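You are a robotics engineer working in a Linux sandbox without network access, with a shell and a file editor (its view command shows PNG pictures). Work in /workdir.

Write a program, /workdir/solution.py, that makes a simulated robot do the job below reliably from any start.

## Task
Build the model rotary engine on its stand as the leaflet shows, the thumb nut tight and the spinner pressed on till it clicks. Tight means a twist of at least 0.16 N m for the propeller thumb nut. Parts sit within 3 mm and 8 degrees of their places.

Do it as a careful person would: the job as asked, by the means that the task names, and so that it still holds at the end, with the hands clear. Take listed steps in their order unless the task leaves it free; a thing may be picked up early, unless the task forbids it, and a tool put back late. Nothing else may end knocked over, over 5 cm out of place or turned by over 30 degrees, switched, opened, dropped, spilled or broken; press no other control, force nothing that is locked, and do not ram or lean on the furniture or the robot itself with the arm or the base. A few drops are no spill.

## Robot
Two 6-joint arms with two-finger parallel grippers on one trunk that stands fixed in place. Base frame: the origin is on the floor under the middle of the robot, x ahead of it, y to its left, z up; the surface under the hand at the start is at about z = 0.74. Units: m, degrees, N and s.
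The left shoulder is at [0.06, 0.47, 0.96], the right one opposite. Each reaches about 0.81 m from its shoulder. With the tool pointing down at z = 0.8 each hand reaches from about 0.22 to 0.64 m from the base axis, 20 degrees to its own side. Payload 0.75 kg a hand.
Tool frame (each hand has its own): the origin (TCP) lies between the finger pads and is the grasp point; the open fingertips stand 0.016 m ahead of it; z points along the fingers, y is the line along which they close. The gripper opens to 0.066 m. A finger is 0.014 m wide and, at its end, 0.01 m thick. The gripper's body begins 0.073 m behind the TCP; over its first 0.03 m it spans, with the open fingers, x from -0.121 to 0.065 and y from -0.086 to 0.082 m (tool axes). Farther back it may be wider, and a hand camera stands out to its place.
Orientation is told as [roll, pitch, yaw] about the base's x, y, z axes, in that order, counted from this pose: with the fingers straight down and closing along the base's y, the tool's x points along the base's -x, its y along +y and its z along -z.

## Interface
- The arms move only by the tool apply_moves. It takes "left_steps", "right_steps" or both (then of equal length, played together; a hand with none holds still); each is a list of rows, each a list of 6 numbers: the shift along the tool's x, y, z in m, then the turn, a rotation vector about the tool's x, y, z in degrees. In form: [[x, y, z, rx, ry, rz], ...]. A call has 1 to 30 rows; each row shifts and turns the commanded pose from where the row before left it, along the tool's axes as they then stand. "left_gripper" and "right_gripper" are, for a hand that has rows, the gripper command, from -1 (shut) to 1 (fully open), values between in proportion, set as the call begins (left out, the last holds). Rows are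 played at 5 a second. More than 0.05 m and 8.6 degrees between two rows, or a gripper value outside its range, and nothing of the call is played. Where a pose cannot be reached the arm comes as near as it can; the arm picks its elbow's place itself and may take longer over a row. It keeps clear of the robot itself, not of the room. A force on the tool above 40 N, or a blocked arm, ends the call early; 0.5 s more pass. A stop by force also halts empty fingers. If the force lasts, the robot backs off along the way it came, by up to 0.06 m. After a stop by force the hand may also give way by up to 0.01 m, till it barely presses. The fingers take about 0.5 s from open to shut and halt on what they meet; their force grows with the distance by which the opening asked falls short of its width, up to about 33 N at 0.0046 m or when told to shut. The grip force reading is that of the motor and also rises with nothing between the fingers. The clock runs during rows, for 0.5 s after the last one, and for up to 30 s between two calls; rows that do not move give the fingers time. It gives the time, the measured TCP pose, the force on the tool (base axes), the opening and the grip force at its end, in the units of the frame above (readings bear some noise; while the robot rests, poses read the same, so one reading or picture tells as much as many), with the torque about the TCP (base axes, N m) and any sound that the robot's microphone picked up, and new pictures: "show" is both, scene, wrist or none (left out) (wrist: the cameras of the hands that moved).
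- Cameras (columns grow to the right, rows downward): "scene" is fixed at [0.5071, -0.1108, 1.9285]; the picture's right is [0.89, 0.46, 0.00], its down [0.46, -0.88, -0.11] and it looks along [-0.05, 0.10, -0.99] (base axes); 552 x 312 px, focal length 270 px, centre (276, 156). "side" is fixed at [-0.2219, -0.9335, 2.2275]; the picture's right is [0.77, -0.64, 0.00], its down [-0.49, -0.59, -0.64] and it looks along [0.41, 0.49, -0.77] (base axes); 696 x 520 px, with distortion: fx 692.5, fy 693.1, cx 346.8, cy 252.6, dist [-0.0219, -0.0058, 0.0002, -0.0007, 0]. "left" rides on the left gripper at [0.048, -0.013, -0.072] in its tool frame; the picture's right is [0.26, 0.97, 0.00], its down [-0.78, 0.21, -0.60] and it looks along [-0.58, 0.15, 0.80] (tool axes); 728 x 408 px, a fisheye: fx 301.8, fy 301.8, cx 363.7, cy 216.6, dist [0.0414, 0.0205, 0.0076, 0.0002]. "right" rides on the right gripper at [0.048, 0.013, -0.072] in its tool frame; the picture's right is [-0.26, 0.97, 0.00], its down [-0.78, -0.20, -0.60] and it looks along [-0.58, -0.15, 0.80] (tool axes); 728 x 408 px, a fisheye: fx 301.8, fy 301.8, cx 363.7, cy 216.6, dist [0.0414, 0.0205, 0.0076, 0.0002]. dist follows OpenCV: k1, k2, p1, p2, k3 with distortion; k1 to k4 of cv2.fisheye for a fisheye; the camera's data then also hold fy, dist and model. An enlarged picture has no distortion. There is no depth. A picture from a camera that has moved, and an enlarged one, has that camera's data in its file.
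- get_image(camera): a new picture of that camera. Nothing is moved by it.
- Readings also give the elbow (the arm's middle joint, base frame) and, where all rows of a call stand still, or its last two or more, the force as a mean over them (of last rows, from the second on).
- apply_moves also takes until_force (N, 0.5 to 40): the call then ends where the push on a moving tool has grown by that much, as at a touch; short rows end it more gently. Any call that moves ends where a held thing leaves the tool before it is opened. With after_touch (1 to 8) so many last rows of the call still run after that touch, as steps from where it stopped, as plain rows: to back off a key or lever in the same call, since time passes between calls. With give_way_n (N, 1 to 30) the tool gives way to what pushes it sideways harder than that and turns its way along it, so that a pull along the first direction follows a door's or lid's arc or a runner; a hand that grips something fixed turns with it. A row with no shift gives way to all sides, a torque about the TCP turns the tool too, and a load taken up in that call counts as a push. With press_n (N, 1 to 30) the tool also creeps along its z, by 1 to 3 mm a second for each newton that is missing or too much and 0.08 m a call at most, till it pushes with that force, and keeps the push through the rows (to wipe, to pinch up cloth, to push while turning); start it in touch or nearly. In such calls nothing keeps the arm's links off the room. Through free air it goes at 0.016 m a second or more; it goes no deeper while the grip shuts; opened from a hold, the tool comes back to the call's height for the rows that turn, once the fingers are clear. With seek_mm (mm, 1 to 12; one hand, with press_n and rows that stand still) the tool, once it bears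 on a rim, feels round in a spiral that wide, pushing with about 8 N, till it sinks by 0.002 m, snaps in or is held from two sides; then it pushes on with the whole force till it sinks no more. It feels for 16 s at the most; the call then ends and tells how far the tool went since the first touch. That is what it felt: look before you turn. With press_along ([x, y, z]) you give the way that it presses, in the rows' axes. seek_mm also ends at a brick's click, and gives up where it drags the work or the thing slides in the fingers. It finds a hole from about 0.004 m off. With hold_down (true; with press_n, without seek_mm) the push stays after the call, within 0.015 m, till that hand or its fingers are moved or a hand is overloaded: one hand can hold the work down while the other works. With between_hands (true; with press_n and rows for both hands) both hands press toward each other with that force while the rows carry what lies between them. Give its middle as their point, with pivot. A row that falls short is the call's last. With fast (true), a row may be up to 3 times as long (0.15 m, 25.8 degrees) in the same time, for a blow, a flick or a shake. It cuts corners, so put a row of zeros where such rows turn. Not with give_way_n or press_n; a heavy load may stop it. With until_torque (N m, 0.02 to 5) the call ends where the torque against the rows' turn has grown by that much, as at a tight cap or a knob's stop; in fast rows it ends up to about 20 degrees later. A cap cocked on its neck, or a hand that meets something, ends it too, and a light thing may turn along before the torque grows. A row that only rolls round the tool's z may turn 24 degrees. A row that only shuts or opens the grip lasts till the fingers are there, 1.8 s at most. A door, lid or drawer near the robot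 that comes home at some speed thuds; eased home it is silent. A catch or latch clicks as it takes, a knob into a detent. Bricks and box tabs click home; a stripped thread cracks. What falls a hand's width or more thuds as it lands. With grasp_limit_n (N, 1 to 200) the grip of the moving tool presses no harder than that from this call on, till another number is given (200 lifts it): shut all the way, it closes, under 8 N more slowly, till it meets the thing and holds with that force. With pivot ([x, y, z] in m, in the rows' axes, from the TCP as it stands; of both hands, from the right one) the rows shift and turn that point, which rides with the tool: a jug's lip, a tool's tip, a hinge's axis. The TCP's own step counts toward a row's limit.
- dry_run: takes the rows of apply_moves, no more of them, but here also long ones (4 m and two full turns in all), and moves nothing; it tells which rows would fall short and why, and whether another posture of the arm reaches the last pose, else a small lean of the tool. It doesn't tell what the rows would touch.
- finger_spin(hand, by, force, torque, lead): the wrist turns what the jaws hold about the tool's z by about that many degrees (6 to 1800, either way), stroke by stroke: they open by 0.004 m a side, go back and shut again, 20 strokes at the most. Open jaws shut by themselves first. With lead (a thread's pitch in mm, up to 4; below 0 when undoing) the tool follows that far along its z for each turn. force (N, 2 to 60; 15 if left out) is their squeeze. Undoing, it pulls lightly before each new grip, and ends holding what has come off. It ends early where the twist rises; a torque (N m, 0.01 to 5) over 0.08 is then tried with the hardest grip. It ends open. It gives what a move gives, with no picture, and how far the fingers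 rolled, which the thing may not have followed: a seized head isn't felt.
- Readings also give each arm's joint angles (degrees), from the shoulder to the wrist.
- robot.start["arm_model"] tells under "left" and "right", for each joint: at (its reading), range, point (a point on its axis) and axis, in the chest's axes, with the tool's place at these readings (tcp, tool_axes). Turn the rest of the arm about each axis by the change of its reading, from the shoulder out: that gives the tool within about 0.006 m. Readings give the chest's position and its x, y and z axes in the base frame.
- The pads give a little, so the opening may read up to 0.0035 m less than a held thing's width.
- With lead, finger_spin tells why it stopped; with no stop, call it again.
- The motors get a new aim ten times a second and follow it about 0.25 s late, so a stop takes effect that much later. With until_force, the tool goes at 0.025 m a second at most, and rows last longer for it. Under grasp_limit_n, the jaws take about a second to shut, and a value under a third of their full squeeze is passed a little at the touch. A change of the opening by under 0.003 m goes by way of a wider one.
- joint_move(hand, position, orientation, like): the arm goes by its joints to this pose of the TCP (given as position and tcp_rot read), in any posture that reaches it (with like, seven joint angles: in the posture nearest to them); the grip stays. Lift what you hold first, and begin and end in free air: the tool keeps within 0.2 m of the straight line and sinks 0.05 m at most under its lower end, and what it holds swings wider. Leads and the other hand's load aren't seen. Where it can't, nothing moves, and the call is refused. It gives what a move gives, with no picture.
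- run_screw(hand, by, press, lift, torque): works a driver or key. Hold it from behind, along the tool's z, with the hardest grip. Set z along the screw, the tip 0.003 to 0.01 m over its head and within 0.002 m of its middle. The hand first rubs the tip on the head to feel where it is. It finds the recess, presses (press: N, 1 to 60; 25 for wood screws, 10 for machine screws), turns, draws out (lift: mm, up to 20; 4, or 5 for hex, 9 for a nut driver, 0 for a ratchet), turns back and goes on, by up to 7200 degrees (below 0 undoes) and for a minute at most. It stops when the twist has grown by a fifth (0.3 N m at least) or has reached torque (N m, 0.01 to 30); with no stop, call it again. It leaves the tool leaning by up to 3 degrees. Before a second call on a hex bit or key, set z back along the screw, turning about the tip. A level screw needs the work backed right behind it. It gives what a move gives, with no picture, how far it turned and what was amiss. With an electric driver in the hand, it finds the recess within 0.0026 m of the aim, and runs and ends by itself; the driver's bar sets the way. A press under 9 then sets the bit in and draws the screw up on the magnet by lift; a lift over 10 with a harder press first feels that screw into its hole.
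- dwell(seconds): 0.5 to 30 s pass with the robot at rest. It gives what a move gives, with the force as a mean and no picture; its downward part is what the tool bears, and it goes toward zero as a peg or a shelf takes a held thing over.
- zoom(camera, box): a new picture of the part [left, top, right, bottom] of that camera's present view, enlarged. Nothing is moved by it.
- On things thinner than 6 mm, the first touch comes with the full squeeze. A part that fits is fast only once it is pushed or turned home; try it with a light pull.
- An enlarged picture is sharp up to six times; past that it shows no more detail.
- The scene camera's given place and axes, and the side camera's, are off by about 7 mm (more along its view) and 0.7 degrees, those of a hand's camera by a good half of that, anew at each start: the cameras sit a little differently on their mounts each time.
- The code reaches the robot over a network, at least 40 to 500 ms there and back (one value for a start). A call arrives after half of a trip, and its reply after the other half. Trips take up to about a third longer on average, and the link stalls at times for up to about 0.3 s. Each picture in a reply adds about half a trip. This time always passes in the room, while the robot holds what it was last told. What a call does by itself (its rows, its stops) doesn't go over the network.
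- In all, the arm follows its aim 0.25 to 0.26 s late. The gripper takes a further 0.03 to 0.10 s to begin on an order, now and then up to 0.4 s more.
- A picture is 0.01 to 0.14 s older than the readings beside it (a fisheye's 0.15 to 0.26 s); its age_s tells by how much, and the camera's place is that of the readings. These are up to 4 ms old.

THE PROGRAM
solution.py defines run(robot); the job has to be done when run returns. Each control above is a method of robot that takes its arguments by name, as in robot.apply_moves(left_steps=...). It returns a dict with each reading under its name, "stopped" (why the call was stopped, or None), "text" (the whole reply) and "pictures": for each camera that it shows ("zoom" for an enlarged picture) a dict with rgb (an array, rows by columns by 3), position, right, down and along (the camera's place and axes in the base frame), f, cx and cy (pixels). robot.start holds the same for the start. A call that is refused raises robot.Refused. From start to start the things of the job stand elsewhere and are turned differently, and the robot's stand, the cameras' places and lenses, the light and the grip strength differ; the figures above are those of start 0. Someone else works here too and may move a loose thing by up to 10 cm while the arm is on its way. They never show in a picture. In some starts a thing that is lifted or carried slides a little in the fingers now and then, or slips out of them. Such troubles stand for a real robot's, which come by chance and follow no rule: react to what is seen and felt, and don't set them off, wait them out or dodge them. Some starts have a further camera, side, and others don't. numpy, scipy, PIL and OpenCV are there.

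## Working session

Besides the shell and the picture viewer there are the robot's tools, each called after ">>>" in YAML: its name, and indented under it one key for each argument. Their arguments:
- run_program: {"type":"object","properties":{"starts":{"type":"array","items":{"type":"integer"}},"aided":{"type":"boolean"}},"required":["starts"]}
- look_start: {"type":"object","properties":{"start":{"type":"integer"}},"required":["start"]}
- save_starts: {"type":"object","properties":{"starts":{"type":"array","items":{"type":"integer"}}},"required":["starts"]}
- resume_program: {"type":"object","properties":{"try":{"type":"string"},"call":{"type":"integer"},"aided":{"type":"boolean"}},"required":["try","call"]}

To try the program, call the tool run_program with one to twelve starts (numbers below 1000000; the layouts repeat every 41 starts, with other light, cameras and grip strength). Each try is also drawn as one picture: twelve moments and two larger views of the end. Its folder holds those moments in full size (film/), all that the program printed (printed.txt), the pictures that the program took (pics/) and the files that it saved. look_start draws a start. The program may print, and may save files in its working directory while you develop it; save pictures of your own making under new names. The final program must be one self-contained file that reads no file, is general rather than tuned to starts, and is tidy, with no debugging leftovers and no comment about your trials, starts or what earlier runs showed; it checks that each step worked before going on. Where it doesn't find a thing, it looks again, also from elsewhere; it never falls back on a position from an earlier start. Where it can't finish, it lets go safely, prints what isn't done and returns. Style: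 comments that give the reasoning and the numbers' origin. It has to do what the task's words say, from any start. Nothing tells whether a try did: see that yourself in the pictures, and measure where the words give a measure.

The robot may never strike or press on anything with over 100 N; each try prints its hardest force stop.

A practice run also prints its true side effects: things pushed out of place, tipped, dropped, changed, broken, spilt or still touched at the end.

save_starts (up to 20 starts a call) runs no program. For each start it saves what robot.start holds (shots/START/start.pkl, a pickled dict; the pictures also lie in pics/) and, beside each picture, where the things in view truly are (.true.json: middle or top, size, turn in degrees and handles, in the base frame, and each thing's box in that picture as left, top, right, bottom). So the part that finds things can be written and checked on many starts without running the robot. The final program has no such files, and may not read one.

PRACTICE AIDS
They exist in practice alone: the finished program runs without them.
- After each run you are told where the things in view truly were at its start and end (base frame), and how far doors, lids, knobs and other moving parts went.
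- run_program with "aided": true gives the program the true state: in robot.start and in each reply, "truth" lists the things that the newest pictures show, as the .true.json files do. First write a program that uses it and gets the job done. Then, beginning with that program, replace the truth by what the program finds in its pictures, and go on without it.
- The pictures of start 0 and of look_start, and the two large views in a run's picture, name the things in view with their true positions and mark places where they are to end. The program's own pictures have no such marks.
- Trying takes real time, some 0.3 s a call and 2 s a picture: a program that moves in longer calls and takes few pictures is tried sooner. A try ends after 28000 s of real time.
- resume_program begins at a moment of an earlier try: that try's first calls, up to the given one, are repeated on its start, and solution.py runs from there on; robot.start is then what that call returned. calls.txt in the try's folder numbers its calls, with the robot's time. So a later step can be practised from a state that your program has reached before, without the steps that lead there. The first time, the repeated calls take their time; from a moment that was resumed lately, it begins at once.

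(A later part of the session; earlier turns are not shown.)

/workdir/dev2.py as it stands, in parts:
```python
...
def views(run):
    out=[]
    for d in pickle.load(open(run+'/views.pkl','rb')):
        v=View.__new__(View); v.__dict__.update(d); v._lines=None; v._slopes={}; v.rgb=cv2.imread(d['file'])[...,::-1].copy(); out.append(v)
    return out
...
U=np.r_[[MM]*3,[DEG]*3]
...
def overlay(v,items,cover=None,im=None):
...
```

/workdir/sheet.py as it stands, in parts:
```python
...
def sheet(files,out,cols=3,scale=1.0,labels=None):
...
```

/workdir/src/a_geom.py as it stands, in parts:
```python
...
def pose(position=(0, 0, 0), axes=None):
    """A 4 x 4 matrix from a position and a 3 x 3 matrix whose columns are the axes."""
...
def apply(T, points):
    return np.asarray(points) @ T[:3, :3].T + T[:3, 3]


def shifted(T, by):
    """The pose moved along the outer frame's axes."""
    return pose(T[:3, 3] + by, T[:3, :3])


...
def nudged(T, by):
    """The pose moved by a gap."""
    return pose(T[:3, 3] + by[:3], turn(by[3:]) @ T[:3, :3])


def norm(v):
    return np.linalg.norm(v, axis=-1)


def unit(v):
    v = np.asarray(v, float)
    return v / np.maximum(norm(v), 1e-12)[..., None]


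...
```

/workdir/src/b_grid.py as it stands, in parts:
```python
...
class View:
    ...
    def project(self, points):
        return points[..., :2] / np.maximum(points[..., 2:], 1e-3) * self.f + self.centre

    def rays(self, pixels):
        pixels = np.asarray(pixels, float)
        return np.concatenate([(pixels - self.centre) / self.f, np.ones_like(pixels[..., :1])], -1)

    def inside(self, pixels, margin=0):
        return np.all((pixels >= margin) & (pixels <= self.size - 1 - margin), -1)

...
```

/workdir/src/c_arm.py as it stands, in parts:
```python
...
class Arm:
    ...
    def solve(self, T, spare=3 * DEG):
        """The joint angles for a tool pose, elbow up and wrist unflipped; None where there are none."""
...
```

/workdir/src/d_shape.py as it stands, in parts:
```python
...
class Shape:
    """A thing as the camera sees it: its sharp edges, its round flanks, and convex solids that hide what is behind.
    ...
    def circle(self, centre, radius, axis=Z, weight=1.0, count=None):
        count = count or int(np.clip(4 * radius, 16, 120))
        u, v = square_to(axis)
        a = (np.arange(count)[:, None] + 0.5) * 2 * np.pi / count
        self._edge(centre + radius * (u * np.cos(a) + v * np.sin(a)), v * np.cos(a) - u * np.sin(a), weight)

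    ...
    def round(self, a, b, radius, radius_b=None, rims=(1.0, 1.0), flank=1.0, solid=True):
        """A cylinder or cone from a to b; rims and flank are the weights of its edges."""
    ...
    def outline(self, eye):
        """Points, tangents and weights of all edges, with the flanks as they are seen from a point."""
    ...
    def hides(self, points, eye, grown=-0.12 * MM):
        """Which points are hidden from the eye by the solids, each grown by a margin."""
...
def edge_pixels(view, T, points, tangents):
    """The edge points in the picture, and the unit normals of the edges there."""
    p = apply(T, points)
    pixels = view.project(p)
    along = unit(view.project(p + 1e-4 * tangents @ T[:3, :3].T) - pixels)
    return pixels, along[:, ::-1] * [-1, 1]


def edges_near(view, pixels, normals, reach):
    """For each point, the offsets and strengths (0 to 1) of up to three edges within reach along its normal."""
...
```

```bash
cd /workdir && cat dev2.py dimfit.py m2.py t4.py; cat solution.py
```

```text
import sys,os,pickle; sys.path.insert(0,'/workdir/src')
from d_shape import *
np.set_printoptions(precision=2,suppress=True,linewidth=200)
def down(p,yaw=0,pitch=0,roll=0): return pose(p,turn(Z*yaw*DEG)@turn(-Y*pitch*DEG)@turn(X*roll*DEG)@HAND_DOWN)
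LOG=[]
def keep(v,tag,**k):
    f='im%03d.jpg'%len(LOG); cv2.imwrite(f,v.rgb[...,::-1],[1,98,cv2.IMWRITE_JPEG_SAMPLING_FACTOR,cv2.IMWRITE_JPEG_SAMPLING_FACTOR_444])
    d={a:b for a,b in v.__dict__.items() if a!='rgb' and not a.startswith('_')}; d.update(k,tag=tag,file=os.path.abspath(f)); LOG.append(d); pickle.dump(LOG,open('views.pkl','wb'))
def views(run):
    out=[]
    for d in pickle.load(open(run+'/views.pkl','rb')):
        v=View.__new__(View); v.__dict__.update(d); v._lines=None; v._slopes={}; v.rgb=cv2.imread(d['file'])[...,::-1].copy(); out.append(v)
    return out
def ball(p,r): return np.array(p)+r*np.r_[np.eye(3),-np.eye(3)]
def go(a,T,**k):
    path=a.line(T)
    if path is None: P('unreachable',T[:3,3]); return None
    a.follow(path,**k)
    if a.stopped: P('STOP',a.stopped)
    return True
def travel(a,T,z=0.22,**k):
    H=a.tool()
    if H[2,3]<z-0.02: go(a,shifted(H,Z*(z-H[2,3])))
    if T[2,3]<z-0.02: go(a,shifted(T,Z*(z-T[2,3])))
    return go(a,T,**k)
_out=[]
def P(*a):
    if not _out: _out.append(open('log.txt','w'))
    print(*a,file=_out[0],flush=True)
U=np.r_[[MM]*3,[DEG]*3]

import json
def view_png(f):
    p=json.load(open(f[:-4]+'.json')); p['rgb']=cv2.imread(f)[...,::-1].copy(); return View(p)
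def ortho(v,C,T,ur,vr,res=0.1):
    """resample plane z=0 of pose T (world) over ranges in mm, with ruler"""
    u=np.arange(ur[0],ur[1],res); w=np.arange(vr[1],vr[0],-res); G=np.stack(np.meshgrid(u,w),-1)
    P=np.concatenate([G*MM,np.zeros(G.shape[:2]+(1,))],-1); px=v.project(apply(inv(C)@T,P)).astype(np.float32)
    o=cv2.remap(v.rgb,px,None,cv2.INTER_CUBIC)[...,::-1].copy(); st=5 if ur[1]-ur[0]<90 else 10
    for a in range(int(np.ceil(ur[0]/st)*st),int(ur[1]),st):
        x=int((a-ur[0])/res); cv2.putText(o,str(a),(x-6,o.shape[0]-4),0,0.35,(0,255,255),1)
        for b in range(int(np.ceil(vr[0]/st)*st),int(vr[1]),st):
            y=int((vr[1]-b)/res); cv2.drawMarker(o,(x,y),(255,0,255),0,3); cv2.putText(o,str(b),(1,y+4),0,0.35,(0,255,255),1)
    return o
def on_plane(v,C,px,z=0):
    d=v.rays(px)@C[:3,:3].T; return C[:3,3]+d*((z-C[2,3])/d[...,2])[...,None]
def overlay(v,items,cover=None,im=None):
    im=v.rgb[...,::-1].copy() if im is None else im
    for k,(sh,T) in enumerate(items):
        e=seen_edges(v,sh,T,cover)
        if not len(e[0]): continue
        px,n=edge_pixels(v,T,*e[:2]); off,st=edges_near(v,px,n,4); ok=(st/(1+(off/2)**2)**2).max(1)>0.35
        for p,o in zip(px,ok): cv2.circle(im,tuple(np.int32(np.round(p*16))),20,[(255,255,0),(255,0,255),(0,255,255)][k%3] if o else (0,0,255),-1,cv2.LINE_AA,4)
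    return im
from dev2 import *
from sheet import sheet
def dimfit(build,dims,obs,free,reach=(16,10,6,4,3,3),out='v/a.png',zfree=False,scale=0.8,cols=3):
    """obs: list of [view, C(world), T(world)]"""
    dims=dict(dims); names=list(free); nd=len(names); k=4 if zfree else 3
    for R in reach:
        sh=build(dims); alt=[build(dict(dims,**{n:dims[n]+0.001})) for n in names]
        rows=[]
        for o in obs:
            v,C,T=o; Tc=inv(C)@T; eye=inv(Tc)[:3,3]; P,t,w=sh.outline(eye)
            keep=np.nonzero(v.inside(v.project(apply(Tc,P)),3))[0]; keep=keep[~sh.hides(P[keep],eye)]
            px,n=edge_pixels(v,Tc,P[keep],t[keep]); off,st=edges_near(v,px,n,R)
            Jd=np.zeros((len(keep),nd))
            for j,a in enumerate(alt):
                Q=a.outline(eye)[0]
                if len(Q)==len(P): Jd[:,j]=np.clip(np.sum((v.project(apply(Tc,Q[keep]))-px)*n,1)/0.001,-60,60)
            Jp=np.array([np.sum((v.project(apply(inv(C)@nudged(T,np.eye(6)[i]*1e-6),P[keep]))-px)*n,1)/1e-6*s for i,s in ((0,MM),(1,MM),(5,DEG),(2,MM))[:k]]).T
            rows.append((Jd,Jp,off,st*w[keep,None]))
        J=np.zeros((sum(len(r[0]) for r in rows),nd+k*len(obs))); i=0
        for m,r in enumerate(rows): J[i:i+len(r[0]),:nd]=r[0]; J[i:i+len(r[0]),nd+k*m:nd+k*m+k]=r[1]; i+=len(r[0])
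        off=np.concatenate([r[2] for r in rows]); st=np.concatenate([r[3] for r in rows]); x=np.zeros(J.shape[1])
        for wd in np.array([0.6,0.5,0.4,0.3,0.3])*R:
            miss=(J@x)[:,None]-off; vo=st/(1+(miss/wd)**2)**2; b=vo.argmax(1); ii=np.arange(len(b)); w=vo[ii,b]/wd**2
            H=(J.T*w)@J+np.eye(len(x))*(2.0 if R>5 else 0.5); x=np.linalg.solve(H,(J.T*w)@off[ii,b])
        for j,n in enumerate(names): dims[n]+=x[j]
        for m,o in enumerate(obs):
            d=x[nd+k*m:nd+k*m+k]; o[2]=nudged(o[2],np.r_[d[0]*MM,d[1]*MM,d[3]*MM if zfree else 0,0,0,d[2]*DEG])
    sd=np.sqrt(np.diag(np.linalg.inv(H)))
    print(' '.join('%s=%.2f(%.2f)'%(n,dims[n],s) for n,s in zip(names,sd)),'fit %.2f'%(vo[ii,b].mean()))
    sh=build(dims); ims=[overlay(v,[(sh,inv(C)@T)]) for v,C,T in obs]
    if out: sheet(ims,out,cols,scale)
    return dims,ims
def start_pose(v,C,px,z,yaw=0): p=on_plane(v,C,px,z*MM); return pose([p[0],p[1],0],turn(Z*yaw))
def best_yaw(sh,v,C,T,period=120,n=40,reach=2*MM):
    res=[]
    for a in np.arange(n)*period/n*DEG:
        Tc=inv(C)@T@spun(Z*a); F,H,s=fit_shape(v,sh,Tc,spread_of([3*MM,3*MM,0.01*MM],[1e-4,1e-4,5*DEG],C[:3,:3].T),reach); res.append((s,C@F))
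    s,T=max(res,key=lambda r:r[0]); return pose([T[0,3],T[1,3],T[2,3]],turn(Z*heading(T)))
from dimfit import *
SV={k:view_png('runs/003_start3/pics/%03d_zoom.png'%k) for k in (1,7,8,9,10,11,12)}; Cs=np.load('side3.npy'); V=views('runs/006_start3')
def W(i):
    C=fit_grid(V[i],V[i].pose,0.08); 
    if C is None: print('no grid',i); C=V[i].pose
    return V[i],C
def holes(s,d,z):
    s.circle([0,0,z],d['bore'])
    for k in range(3): s.circle(d['pr']*radial(k*120*DEG)+[0,0,z],d['hr'])
def case(d):
    s=Shape(); out=[]
    for k in range(9):
        R=turn(Z*k*40*DEG); a=d['flat']; half=a*np.tan(20*DEG)
        pts=np.array([[a,-half],[a,-d['nw']],[d['fo'],-d['nw']],[d['fo'],-d['fw']],[d['back'],-d['fw']],[d['back'],d['fw']],[d['fo'],d['fw']],[d['fo'],d['nw']],[a,d['nw']],[a,half]])
        s.lines(np.c_[pts,np.full(10,d['h'])]@R.T,spacing=1.01)
        s.lines(np.array([[a,-half,0],[a,half,0]])@R.T,weight=0.5)
        s.lines(np.array([[a,-d['nw'],d['h']],[a,-d['nw'],d['floor']],[a,d['nw'],d['floor']],[a,d['nw'],d['h']]])@R.T,weight=0.7,spacing=1.37)
    ring=d['flat']/np.cos(20*DEG)*radial((np.arange(9)*40+20)*DEG); s.solid(np.r_[ring,ring+[0,0,d['h']]])
    holes(s,d,d['h']); return s
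dc=dict(flat=32.9,nw=4.35,fo=28.8,fw=7.2,back=24.5,h=20,floor=3,bore=4.4,pr=14,hr=2.4)
obs=[]
for (v,C),px in (((SV[8],Cs),(344,210)),(W(0),(168/.45,185/.45)),(W(1),((480-328)/.45,192/.45))):
    obs.append([v,C,best_yaw(case(dc),v,C,start_pose(v,C,px,20))])
_,i1=dimfit(case,dc,obs,dc,reach=(6,4,3,3),out=None)
def cover(d):
    s=Shape(); s.round([0,0,0],[0,0,d['h']],d['R'],rims=(0.3,1)); holes(s,d,d['h'])
    for k in range(9): s.circle(d['br']*radial((k*40+d['ba'])*DEG)+[0,0,d['h']+d['bh']],d['bs'],weight=0.5)
    return s
dv=dict(h=10,R=33,bore=4.4,pr=14,hr=2.4,br=29,ba=20,bh=1.2,bs=1.7); obs=[]
for (v,C),px in (((SV[9],Cs),(360,260)),(W(2),((827-656)/.45,176/.45)),(W(3),((1181-984)/.45,170/.45))):
    obs.append([v,C,best_yaw(cover(dv),v,C,start_pose(v,C,px,10))])
_,i2=dimfit(cover,dv,obs,dv,out=None)
def stand(d):
    s=Shape(); s.round([0,0,0],[0,0,d['h']],d['R'],rims=(0.5,1)); s.round([0,0,d['h']],[0,0,d['H']],d['r'])
    s.round([0,0,d['H']],[0,0,d['top']-2],d['sr'],rims=(0.5,0)); s.round([0,0,d['top']-2],[0,0,d['top']],d['sr'],d['tr'],rims=(0,1)); s.circle([0,0,d['thr']],d['sr'])
    for k in range(3):
        p=d['pr']*radial(k*120*DEG); s.round(p+[0,0,d['H']],p+[0,0,d['rt']-2.5],d['rr'],rims=(0.5,0)); s.round(p+[0,0,d['rt']-2.5],p+[0,0,d['rt']],d['rr'],d['rtr'],rims=(0,1))
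    return s
ds=dict(h=14,R=62,H=24,r=23,top=150,sr=4,tr=2.9,thr=120,pr=14,rt=90,rr=2,rtr=1.0)
v=SV[7]; T=start_pose(v,Cs,(352,353),14)
for h,H in ((14,24),):
    ax=lambda px:(lambda d:Cs[2,3]+d[2]*norm((T[:3,3]-Cs[:3,3])[:2])/norm(d[:2]))(v.rays(px)@Cs[:3,:3].T)/MM
    print('heights',ax((352,325)),ax((344,44)),ax((346,121)))
    ds['H'],ds['top'],ds['thr']=ax((352,325)),ax((344,44)),ax((346,121))
    ds['rt']=ax((349,181)); print(ds)
obs=[[v,Cs,best_yaw(stand(ds),v,Cs,T)]]
ds,i3=dimfit(stand,ds,obs,ds,out=None); print(obs[0][2][:3,3]/MM,heading(obs[0][2])/DEG)
sheet(i1[:2]+i2[1:2]+i3,'v/a.png',2,0.9)
from dev2 import *
from sheet import sheet
class Rb: pass
def arms(run):
    rb=Rb(); rb.start=pickle.load(open(run,'rb')); mat=pose([0,0,0.749]); return {s:Arm(rb,s,mat) for s in('left','right')}
def mosaic(V,z=0,res=1.0):
    x=np.arange(780,180,-res); y=np.arange(740,-560,-res); P=np.stack(np.broadcast_arrays(x[:,None],y[None,:],z),-1)*MM
    best=np.zeros(P.shape[:2]); im=np.zeros(P.shape[:2]+(3,),np.uint8)
    for v in V:
        p=apply(inv(v.pose),P); px=v.project(p); d=v.pose[:3,3]-P; w=d[...,2]/norm(d)*v.inside(px,1)*(p[...,2]>0.05)
        t=apply(inv(v.tool)@v.pose,p); e=apply(inv(v.tool),v.pose[:3,3]); u=e+(t-e)*((0.017-e[2])/(t[...,2]-e[2]))[...,None]
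        w=w*~((u[...,0]<0.012)&(np.abs(u[...,1])>0.028))
        o=cv2.remap(v.rgb,px.astype(np.float32),None,cv2.INTER_LINEAR); m=w>best; im[m]=o[m]; best[m]=w[m]
    return im[...,::-1].copy()
if __name__=='__main__':
  ims=[]
  for s in(4,8,14,30):
    A=arms('runs/008_start%d/start.pkl'%s); V=views('runs/008_start%d'%s); ph0=None
    for side,a in A.items():
        for v in V:
            if v.side==side:
                H=grid_terms(v,v.C,0.5)[0]/0.3**2; a.sightings.append((v.q,v.C,np.linalg.inv(H)+np.diag(np.r_[[0.2*MM]*3,[0.04*DEG]*3]**2)))
        a.refit(False)
        miss=np.array([gap(a.camera(q),C)[:2] for q,C,_ in a.sightings]); ph=np.angle(np.exp(2j*np.pi*miss/GRID).sum(0))/2/np.pi*GRID
        if ph0 is None: ph0=ph
        ph=ph0+wrap(ph-ph0,GRID)
        print(s,side,'phase',ph/MM,np.abs(wrap(miss-ph,GRID)).max(0)/MM,end=' ')
        a.sightings=[(q,shifted(C,np.r_[ph+wrap(m-ph,GRID)-m,0]),S) for (q,C,S),m in zip(a.sightings,miss)]; a.refit(); a.refit()
        print(np.abs([gap(a.camera(q),C)/np.r_[[MM]*3,[DEG]*3] for q,C,_ in a.sightings]).max(0),a.errors[6:9]/MM)
    for v in V: v.pose=A[v.side].camera(v.q); v.tool=A[v.side].tool(v.q)
    ims.append(mosaic(V))
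  sheet(ims[:3:2],'v/a.png',1,1.25)
import sys,time; sys.path.insert(0,'/workdir')
from dev2 import *
def run(robot):
    pickle.dump(robot.start,open('start.pkl','wb')); s=int(os.getcwd().split('start')[-1])
    mat=pose([0,0,0.749]); L,R=Arm(robot,'left',mat),Arm(robot,'right',mat)
    park=lambda a:down([0.27,0.45 if a is L else -0.45,0.25],0)
    for a in(L,R): a.jump(a.solve(park(a)))
    mid={14:(0.465,0.025),4:(0.465,0.125)}[s]; ph=None
    for a,sg in((R,-1),(L,1)):
        for dx,dy,sw in [(-.1,.38,40),(-.1,.19,-70),(-.1,0,0),(.1,0,30),(.1,.19,-40),(.1,.38,70)]:
            go(a,a.looking(np.array([mid[0]+dx,mid[1]+sg*dy,0]),0.36,-sg*sw*DEG),still=3,learn=True)
            v=a.zoom([205,0,485,280] if a is R else [243,0,523,280]); ok=a.sight(v); keep(v,'survey',side=a.side)
            P(a.side,ok,a.slack/DEG,(a.aim-a.q)/DEG)
        ph=a.calibrate(ph); P(ph/MM,np.abs([gap(a.camera(q),C)/U for q,C,_ in a.sightings]).max(0)); go(a,park(a))
    def looks(a,tag,p,r,ways,dist=0.15):
        p=np.array(p)*MM+np.r_[ph,0]
        for sw,lean in ways:
            T=a.looking(p,dist,sw*DEG,lean*DEG)
            if T is None: continue
            if norm((T[:3,3]-a.tool()[:3,3])[:2])>0.12: travel(a,T,still=3)
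            else: go(a,T,still=3)
            v=a.zoom_on(ball(p,r*MM)); v.C=fit_grid(v,v.pose,0.03); keep(v,tag,side=a.side,p=p)
            if sw==0: a.sight(a.zoom([215,0,470,260]))
    W=[(0,0),(70,25),(-70,25)]
    if s==14:
        for tag,p,r,d in(('washer',(423,-328,10),32,.15),('nut',(350,-134,8),28,.15),('spinner',(403,-68,10),26,.15),('rods',(594,-333,7),95,.22),('prop',(342,25,16),140,.3),('hub',(342,25,16),45,.16)): looks(R,tag,p,r,W,d)
        travel(R,park(R))
        for tag,p,r,d in(('ring',(557,143,6),38,.16),('intake',(616,387,8),95,.22),('cyl',(479,363,10),45,.15),('cyl',(329,414,10),45,.15),('cylr',(452,488,1),45,.15),('cylr',(312,487,1),45,.15)): looks(L,tag,p,r,W+[(0,35)]*(tag=='cyl'),d)
    else:
        for tag,p,r,d in(('boss',(333,-171,5),32,.15),('prop',(394,-91,7),140,.3),('cover',(485,-54,5),45,.16),('case',(585,-49,10),48,.17)): looks(R,tag,p,r,W,d)
        travel(R,park(R)); looks(L,'peg',(341,122,8),25,W)
        rng=np.random.default_rng(0)
        for i in range(14):
            T=down([rng.uniform(.35,.55),rng.uniform(0.05,.45),0.21],rng.uniform(-60,0),rng.uniform(20,35))
            go(L,shifted(T,Z*0.04)); go(L,shifted(T,Z*0.008),still=2,learn=True); P('--',gap(L.tool(),T)/U,L.slack/DEG)
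            for k in range(6):
                ok=L.settle(T,0.3*MM,1.5*MM,1*DEG,1)
                if ok: break
                P('  ',gap(L.tool(),T)/U,L.slack/DEG)
    pickle.dump({a.side:(a.errors,a.sightings) for a in(L,R)},open('cal.pkl','wb'))
```

```bash
cd /workdir && cat sheet.py && python3 -c "
from dev2 import *
from sheet import sheet
for r in ('runs/014_start14','runs/014_start4'):
    V=views(r)
    print(r,[(i,v.tag,getattr(v,'C',None) is not None) for i,v in enumerate(V) if v.tag!='survey'])
V=views('runs/014_start14')
sheet([v.rgb[...,::-1] for v in V if v.tag in('washer','nut','spinner','ring')],'v/a.png',4,0.6)
print(V[13].rgb.shape)
"
```

```text
import sys,cv2,numpy as np
def sheet(files,out,cols=3,scale=1.0,labels=None):
    ims=[cv2.imread(f) if isinstance(f,str) else f for f in files]
    ims=[cv2.resize(i,None,fx=scale,fy=scale,interpolation=cv2.INTER_AREA if scale<1 else cv2.INTER_CUBIC) for i in ims]
    h=max(i.shape[0] for i in ims);w=max(i.shape[1] for i in ims)
    rows=(len(ims)+cols-1)//cols
    S=np.zeros((rows*h,cols*w,3),np.uint8)
    for k,i in enumerate(ims):
        i=i.copy()
        l=labels[k] if labels else (files[k][-28:] if isinstance(files[k],str) else str(k))
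        cv2.putText(i,l,(3,14),0,0.45,(0,0,0),3);cv2.putText(i,l,(3,14),0,0.45,(0,255,255),1)
        S[k//cols*h:k//cols*h+i.shape[0],k%cols*w:k%cols*w+i.shape[1]]=i
    cv2.imwrite(out,S)
if __name__=='__main__':
    sheet(sys.argv[4:],sys.argv[1],int(sys.argv[2]),float(sys.argv[3]))
runs/014_start14 [(12, 'washer', True), (13, 'washer', True), (14, 'washer', True), (15, 'nut', True), (16, 'nut', True), (17, 'nut', True), (18, 'spinner', True), (19, 'spinner', True), (20, 'spinner', True), (21, 'rods', True), (22, 'rods', True), (23, 'rods', True), (24, 'prop', True), (25, 'prop', True), (26, 'prop', True), (27, 'hub', True), (28, 'hub', True), (29, 'hub', True), (30, 'ring', True), (31, 'ring', True), (32, 'ring', True), (33, 'intake', True), (34, 'intake', True), (35, 'intake', True), (36, 'cyl', True), (37, 'cyl', True), (38, 'cyl', True), (39, 'cyl', True), (40, 'cyl', True), (41, 'cyl', True), (42, 'cyl', True), (43, 'cyl', True), (44, 'cylr', True), (45, 'cylr', True), (46, 'cylr', False), (47, 'cylr', False), (48, 'cylr', False), (49, 'cylr', False)]
runs/014_start4 [(12, 'boss', True), (13, 'boss', True), (14, 'boss', True), (15, 'prop', True), (16, 'prop', True), (17, 'prop', True), (18, 'cover', True), (19, 'cover', True), (20, 'cover', True), (21, 'case', True), (22, 'case', True), (23, 'case', True), (24, 'peg', True), (25, 'peg', True), (26, 'peg', True)]
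(728, 728, 3)
```

View /workdir/v/a.png

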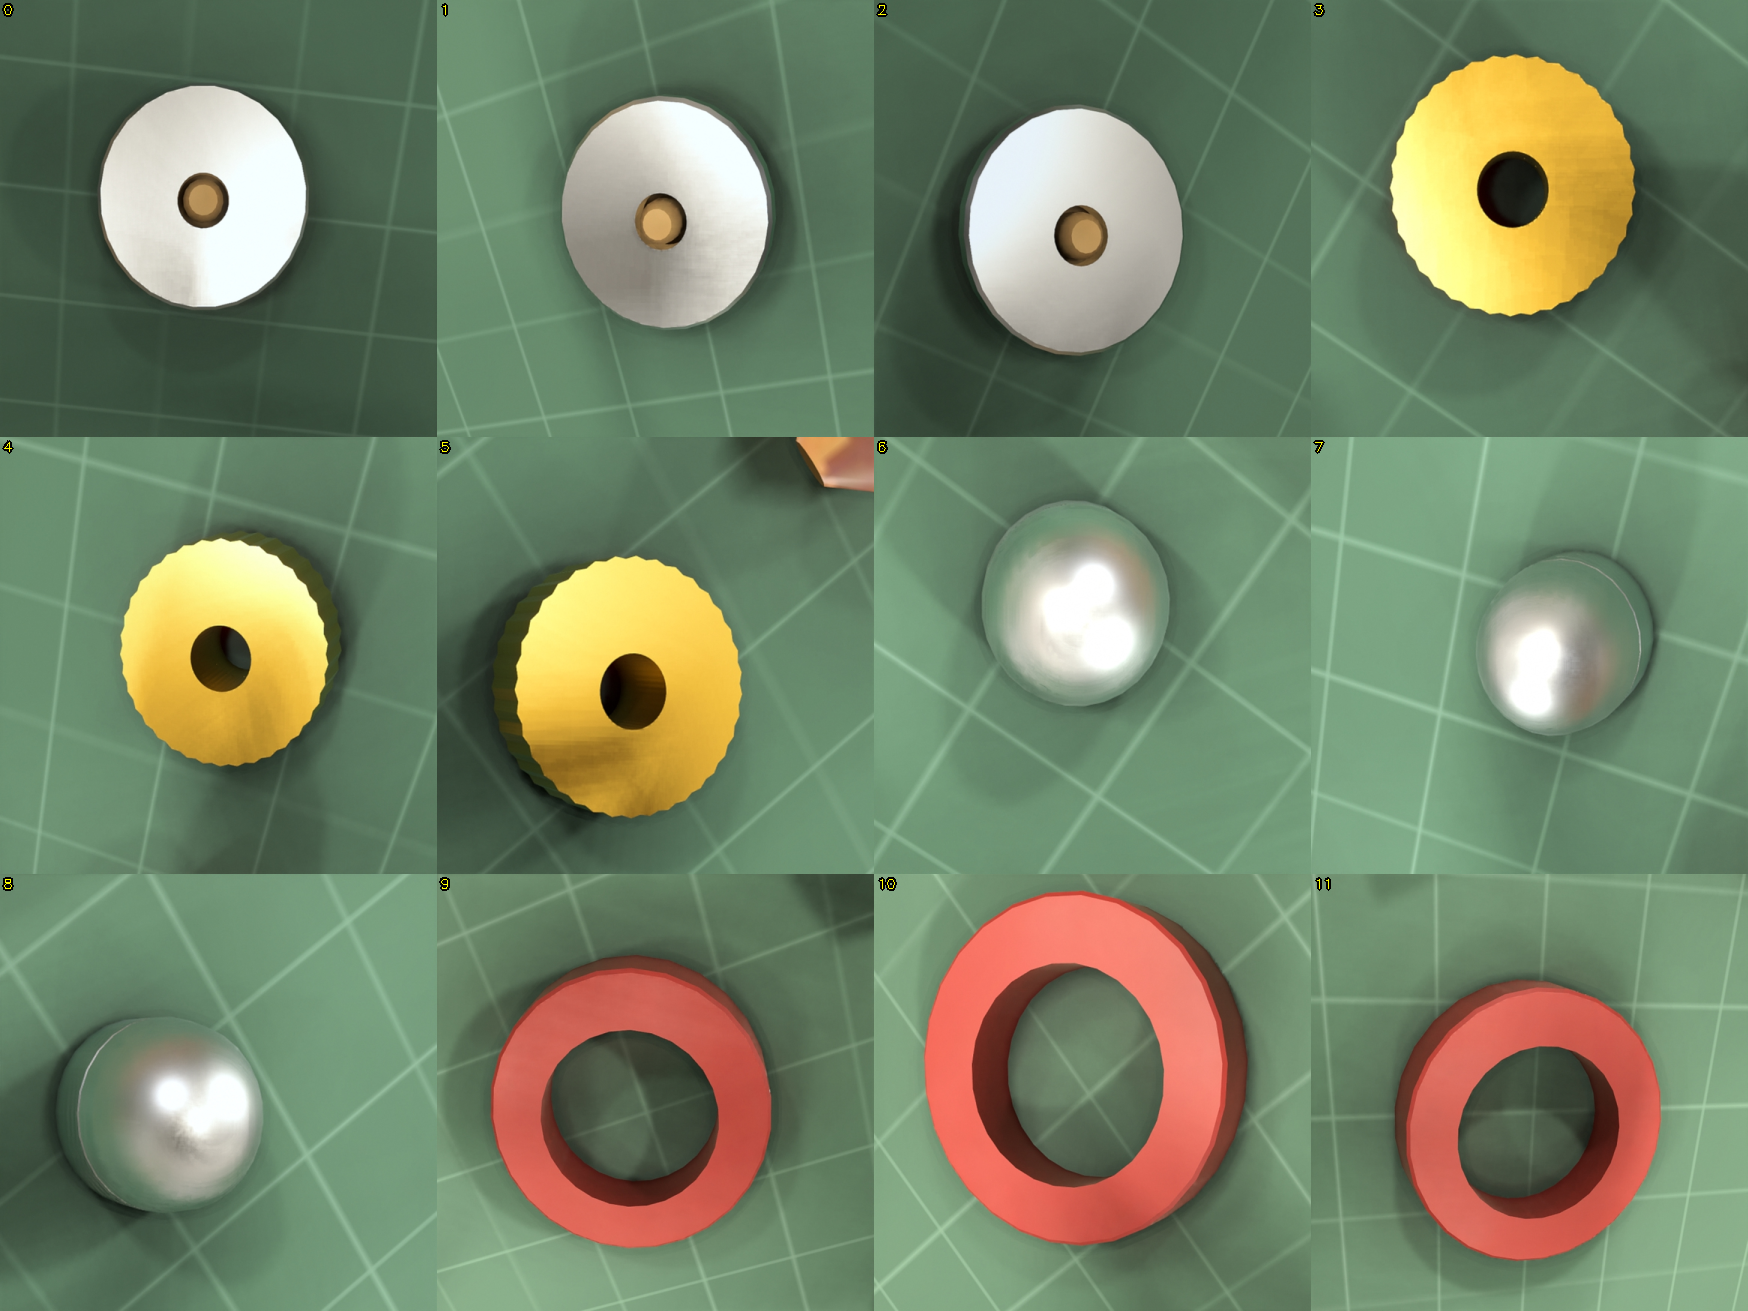

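```bash
cd /workdir && python3 -c "
from dev2 import *
from sheet import sheet
V=views('runs/014_start14')
sheet([V[i].rgb[...,::-1] for i in (21,22,33,34,36,37,39,42,44,45,47,49)],'v/a.png',4,0.6)
"
```

```text
(no output)
```

View /workdir/v/a.png

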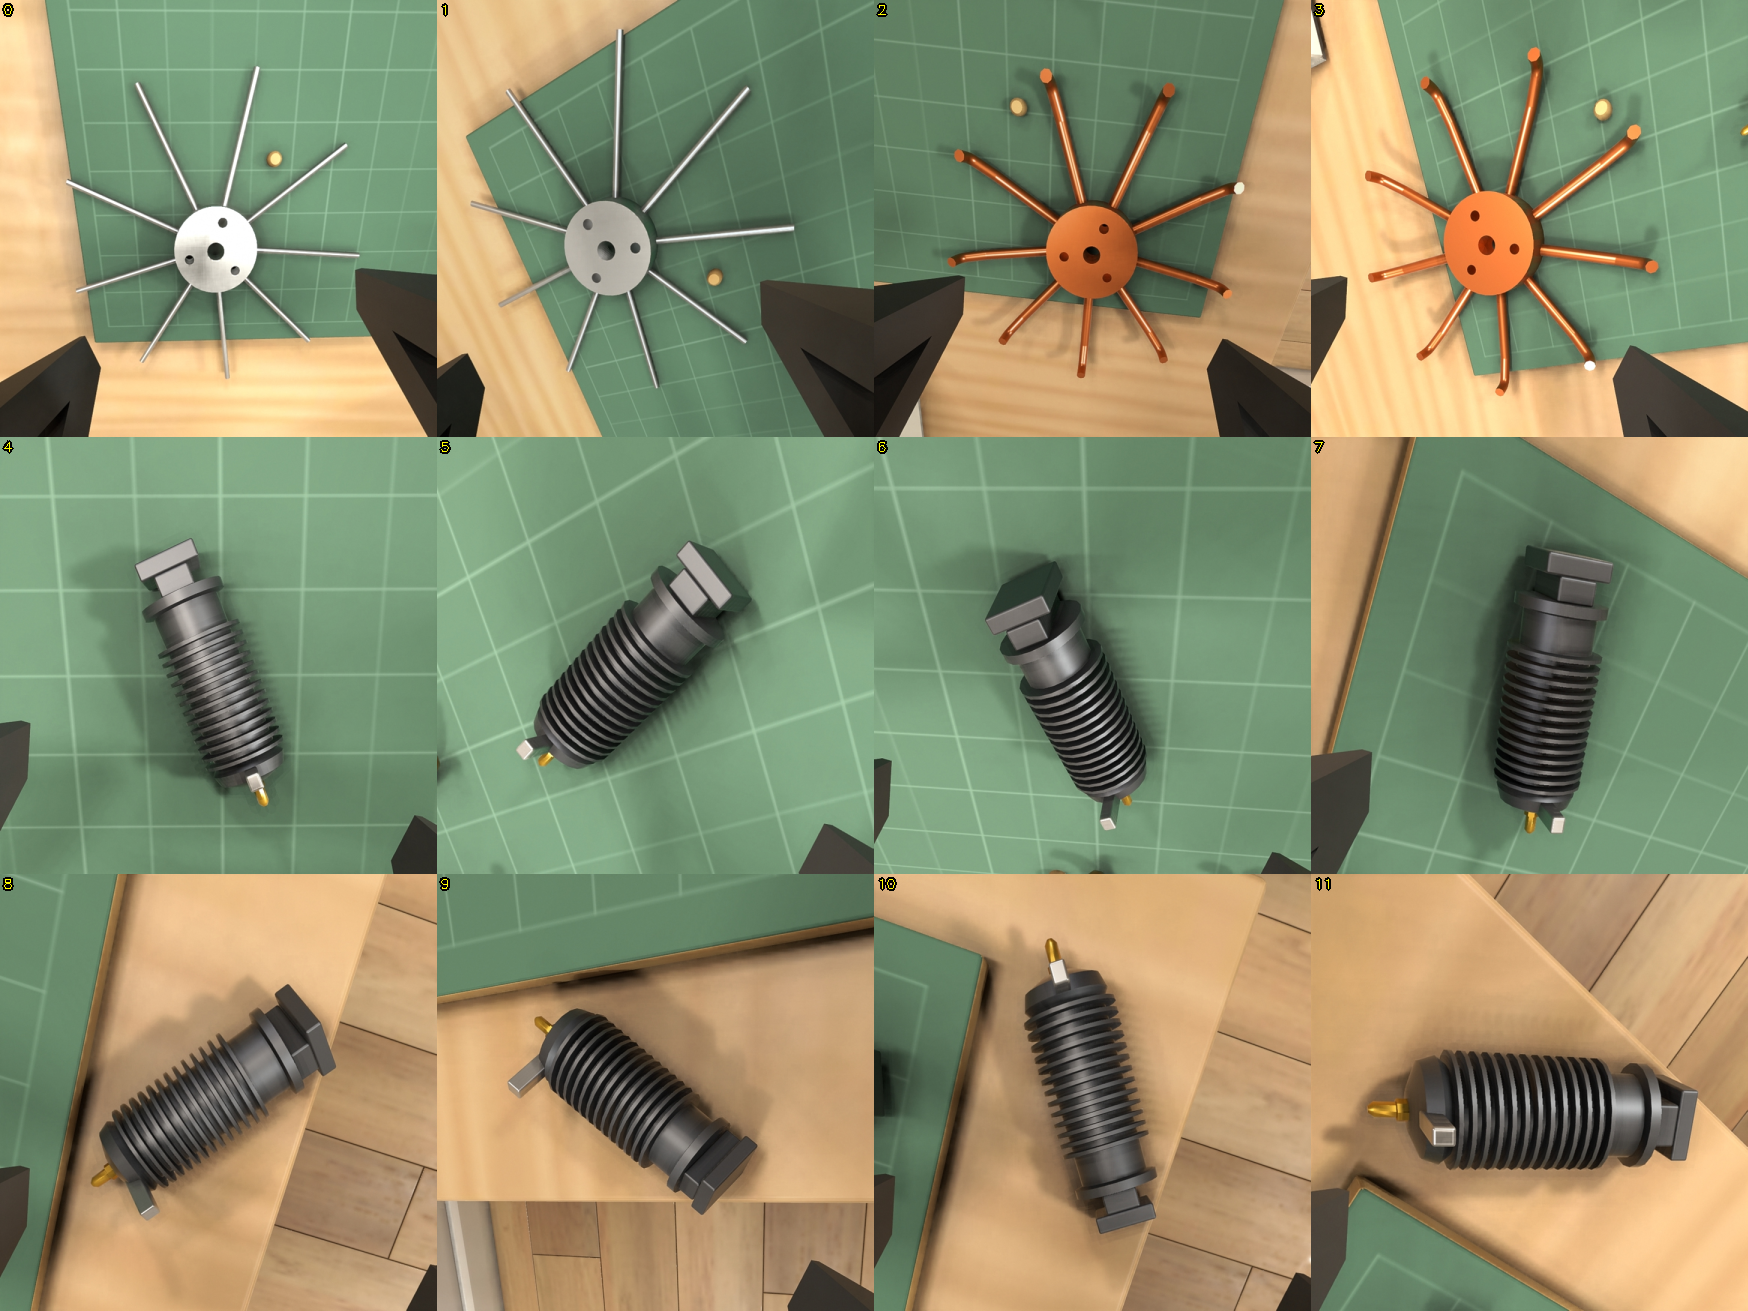

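```bash
cd /workdir && cat > mvfit.py <<'EOF'
from dev2 import *
from sheet import sheet
def cam(v): return v.C if getattr(v,'C',None) is not None else v.pose
def mvfit(build,dims,groups,free,reach=(24,16,10,6,4,3,3),dof=(0,1,5),out='v/a.png',scale=0.6,cols=3,wob=0.15):
    """groups: list of [views, T]; every view may shift sideways a little (wob mm)"""
    dims=dict(dims); names=list(free); nd=len(names); k=len(dof); allv=[(v,g) for g,G in enumerate(groups) for v in G[0]]
    Cs=[cam(v).copy() for v,_ in allv]; N=nd+k*len(groups)+2*len(allv); acc=np.zeros(N)
    for R in reach:
        sh=build(dims); alt=[build(dict(dims,**{n:dims[n]+0.001})) for n in names]; Js=[];offs=[];sts=[]
        for m,(v,g) in enumerate(allv):
            C,T=Cs[m],groups[g][1]; Tc=inv(C)@T; eye=inv(Tc)[:3,3]; Pp,t,w=sh.outline(eye)
            keep=np.nonzero(v.inside(v.project(apply(Tc,Pp)),3)&(norm(np.cross(t,unit(Pp-eye)))>0.2))[0]; keep=keep[~sh.hides(Pp[keep],eye)]
            px,n=edge_pixels(v,Tc,Pp[keep],t[keep]); off,st=edges_near(v,px,n,R); J=np.zeros((len(keep),N))
            d=lambda C2,T2,Q:np.sum((v.project(apply(inv(C2)@T2,Q))-px)*n,1)
            for j,a in enumerate(alt):
                Q=a.outline(eye)[0]
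                if len(Q)==len(Pp): J[:,j]=np.clip(d(C,T,Q[keep])/0.001,-60,60)
            for j,i in enumerate(dof): J[:,nd+k*g+j]=d(C,nudged(T,np.eye(6)[i]*1e-6),Pp[keep])/1e-6*U[i]
            for j in (0,1): J[:,nd+k*len(groups)+2*m+j]=d(shifted(C,C[:3,j]*1e-6),T,Pp[keep])/1e-6*MM
            Js.append(J); offs.append(off); sts.append(st*w[keep,None])
        J,off,st=map(np.concatenate,(Js,offs,sts)); x=np.zeros(N); damp=np.full(N,2.0 if R>5 else 0.5); pri=np.zeros(N); pri[N-2*len(allv):]=20/wob**2
        for wd in np.array([0.6,0.5,0.4,0.3,0.3])*R:
            miss=(J@x)[:,None]-off; vo=st/(1+(miss/wd)**2)**2; b=vo.argmax(1); ii=np.arange(len(b)); w=vo[ii,b]/wd**2
            H=(J.T*w)@J+np.diag(damp*(4/R)**2+pri); x=np.linalg.solve(H,(J.T*w)@off[ii,b]-pri*acc)
        acc+=x
        for j,n in enumerate(names): dims[n]+=x[j]
        for g,G in enumerate(groups):
            d=np.zeros(6); d[list(dof)]=x[nd+k*g:nd+k*g+k]; G[1]=nudged(G[1],d*U)
        for m in range(len(allv)): Cs[m]=shifted(Cs[m],Cs[m][:3,:2]@x[nd+k*len(groups)+2*m:][:2]*MM)
    sd=np.sqrt(np.diag(np.linalg.inv(H)))
    print(' '.join('%s=%.2f(%.2f)'%(n,dims[n],s) for n,s in zip(names,sd)),'fit %.2f'%(vo[ii,b].mean()),[G[1][:3,3]/MM for G in groups])
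    sh=build(dims); ims=[overlay(v,[(sh,inv(Cs[m])@groups[g][1])]) for m,(v,g) in enumerate(allv)]
    if out: sheet(ims,out,cols,scale)
    return dims,ims
def tri(vs,pxs):
    A=np.zeros((3,3)); b=np.zeros(3)
    for v,px in zip(vs,pxs):
        C=cam(v); d=unit(C[:3,:3]@v.rays(px)); M=np.eye(3)-np.outer(d,d); A+=M; b+=M@C[:3,3]
    return np.linalg.solve(A,b)
EOF
cat > m3.py <<'EOF'
from mvfit import *
V=views('runs/014_start14'); W=views('runs/014_start4')
def px(k,x,y): return ((x-437*(k%4))/.6,(y-437*(k//4))/.6)
ims=[]
p=tri(V[12:15],[px(0,203,200),px(1,660,222),px(2,1081,235)]); print('washer top',p/MM)
def washer(d):
    s=Shape(); s.round([0,0,d['z']],[0,0,d['h']-0.4],d['R'],rims=(0.5,0.3)); s.circle([0,0,d['h']],d['r']); s.circle([0,0,d['h']],d['bore']); return s
_,i=mvfit(washer,dict(z=p[2]/MM-4,h=p[2]/MM,R=18,r=17.6,bore=4.4),[[V[12:15],pose([p[0],p[1],0])]],['z','h','R','r','bore'],dof=(0,1),out=None); ims+=i[1:]
p=tri(V[15:18],[px(3,1512,189),px(4,221,658),px(5,633,691)]); print('nut top',p/MM)
def nut(d):
    s=Shape(); s.round([0,0,0],[0,0,d['h']],d['R'],rims=(0.5,1)); s.circle([0,0,d['h']],d['bore']); return s
_,i=mvfit(nut,dict(h=p[2]/MM,R=15,bore=4.4),[[V[15:18],pose([p[0],p[1],0])]],['h','R','bore'],dof=(0,1),out=None); ims+=i[1:]
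p=tri(V[30:33],[px(9,630,1118),px(10,1068,1074),px(11,1538,1132)]); print('ring top',p/MM)
def ring(d):
    s=Shape(); s.round([0,0,0],[0,0,d['h']],d['R'],rims=(1,1)); s.circle([0,0,d['h']],d['bore']); return s
_,i=mvfit(ring,dict(h=12,R=26,bore=16.5),[[V[30:33],pose([p[0],p[1],0])]],['h','R','bore'],dof=(0,1),out=None); ims+=i[1:]
sheet(ims,'v/a.png',3,0.6)
sheet([W[i].rgb[...,::-1] for i in (12,13,15,16,18,19,21,22,24,25)]+[V[i].rgb[...,::-1] for i in (25,28)],'v/b.png',4,0.6)
EOF
python3 m3.py
```

```text
washer top [ 420.05 -334.75   13.21]
z=12.99(0.10) h=13.04(0.09) R=17.43(0.01) r=17.41(0.01) bore=4.37(0.01) fit 0.48 [array([ 420.11, -334.77,    0.  ])]
nut top [ 338.54 -149.39   44.44]
h=44.37(0.19) R=15.33(0.03) bore=3.95(0.05) fit 0.04 [array([ 338.56, -149.35,    0.  ])]
ring top [557.13 138.18   9.66]
h=10.84(0.07) R=25.90(0.02) bore=16.40(0.02) fit 0.45 [array([557.43, 138.13,   0.  ])]
```

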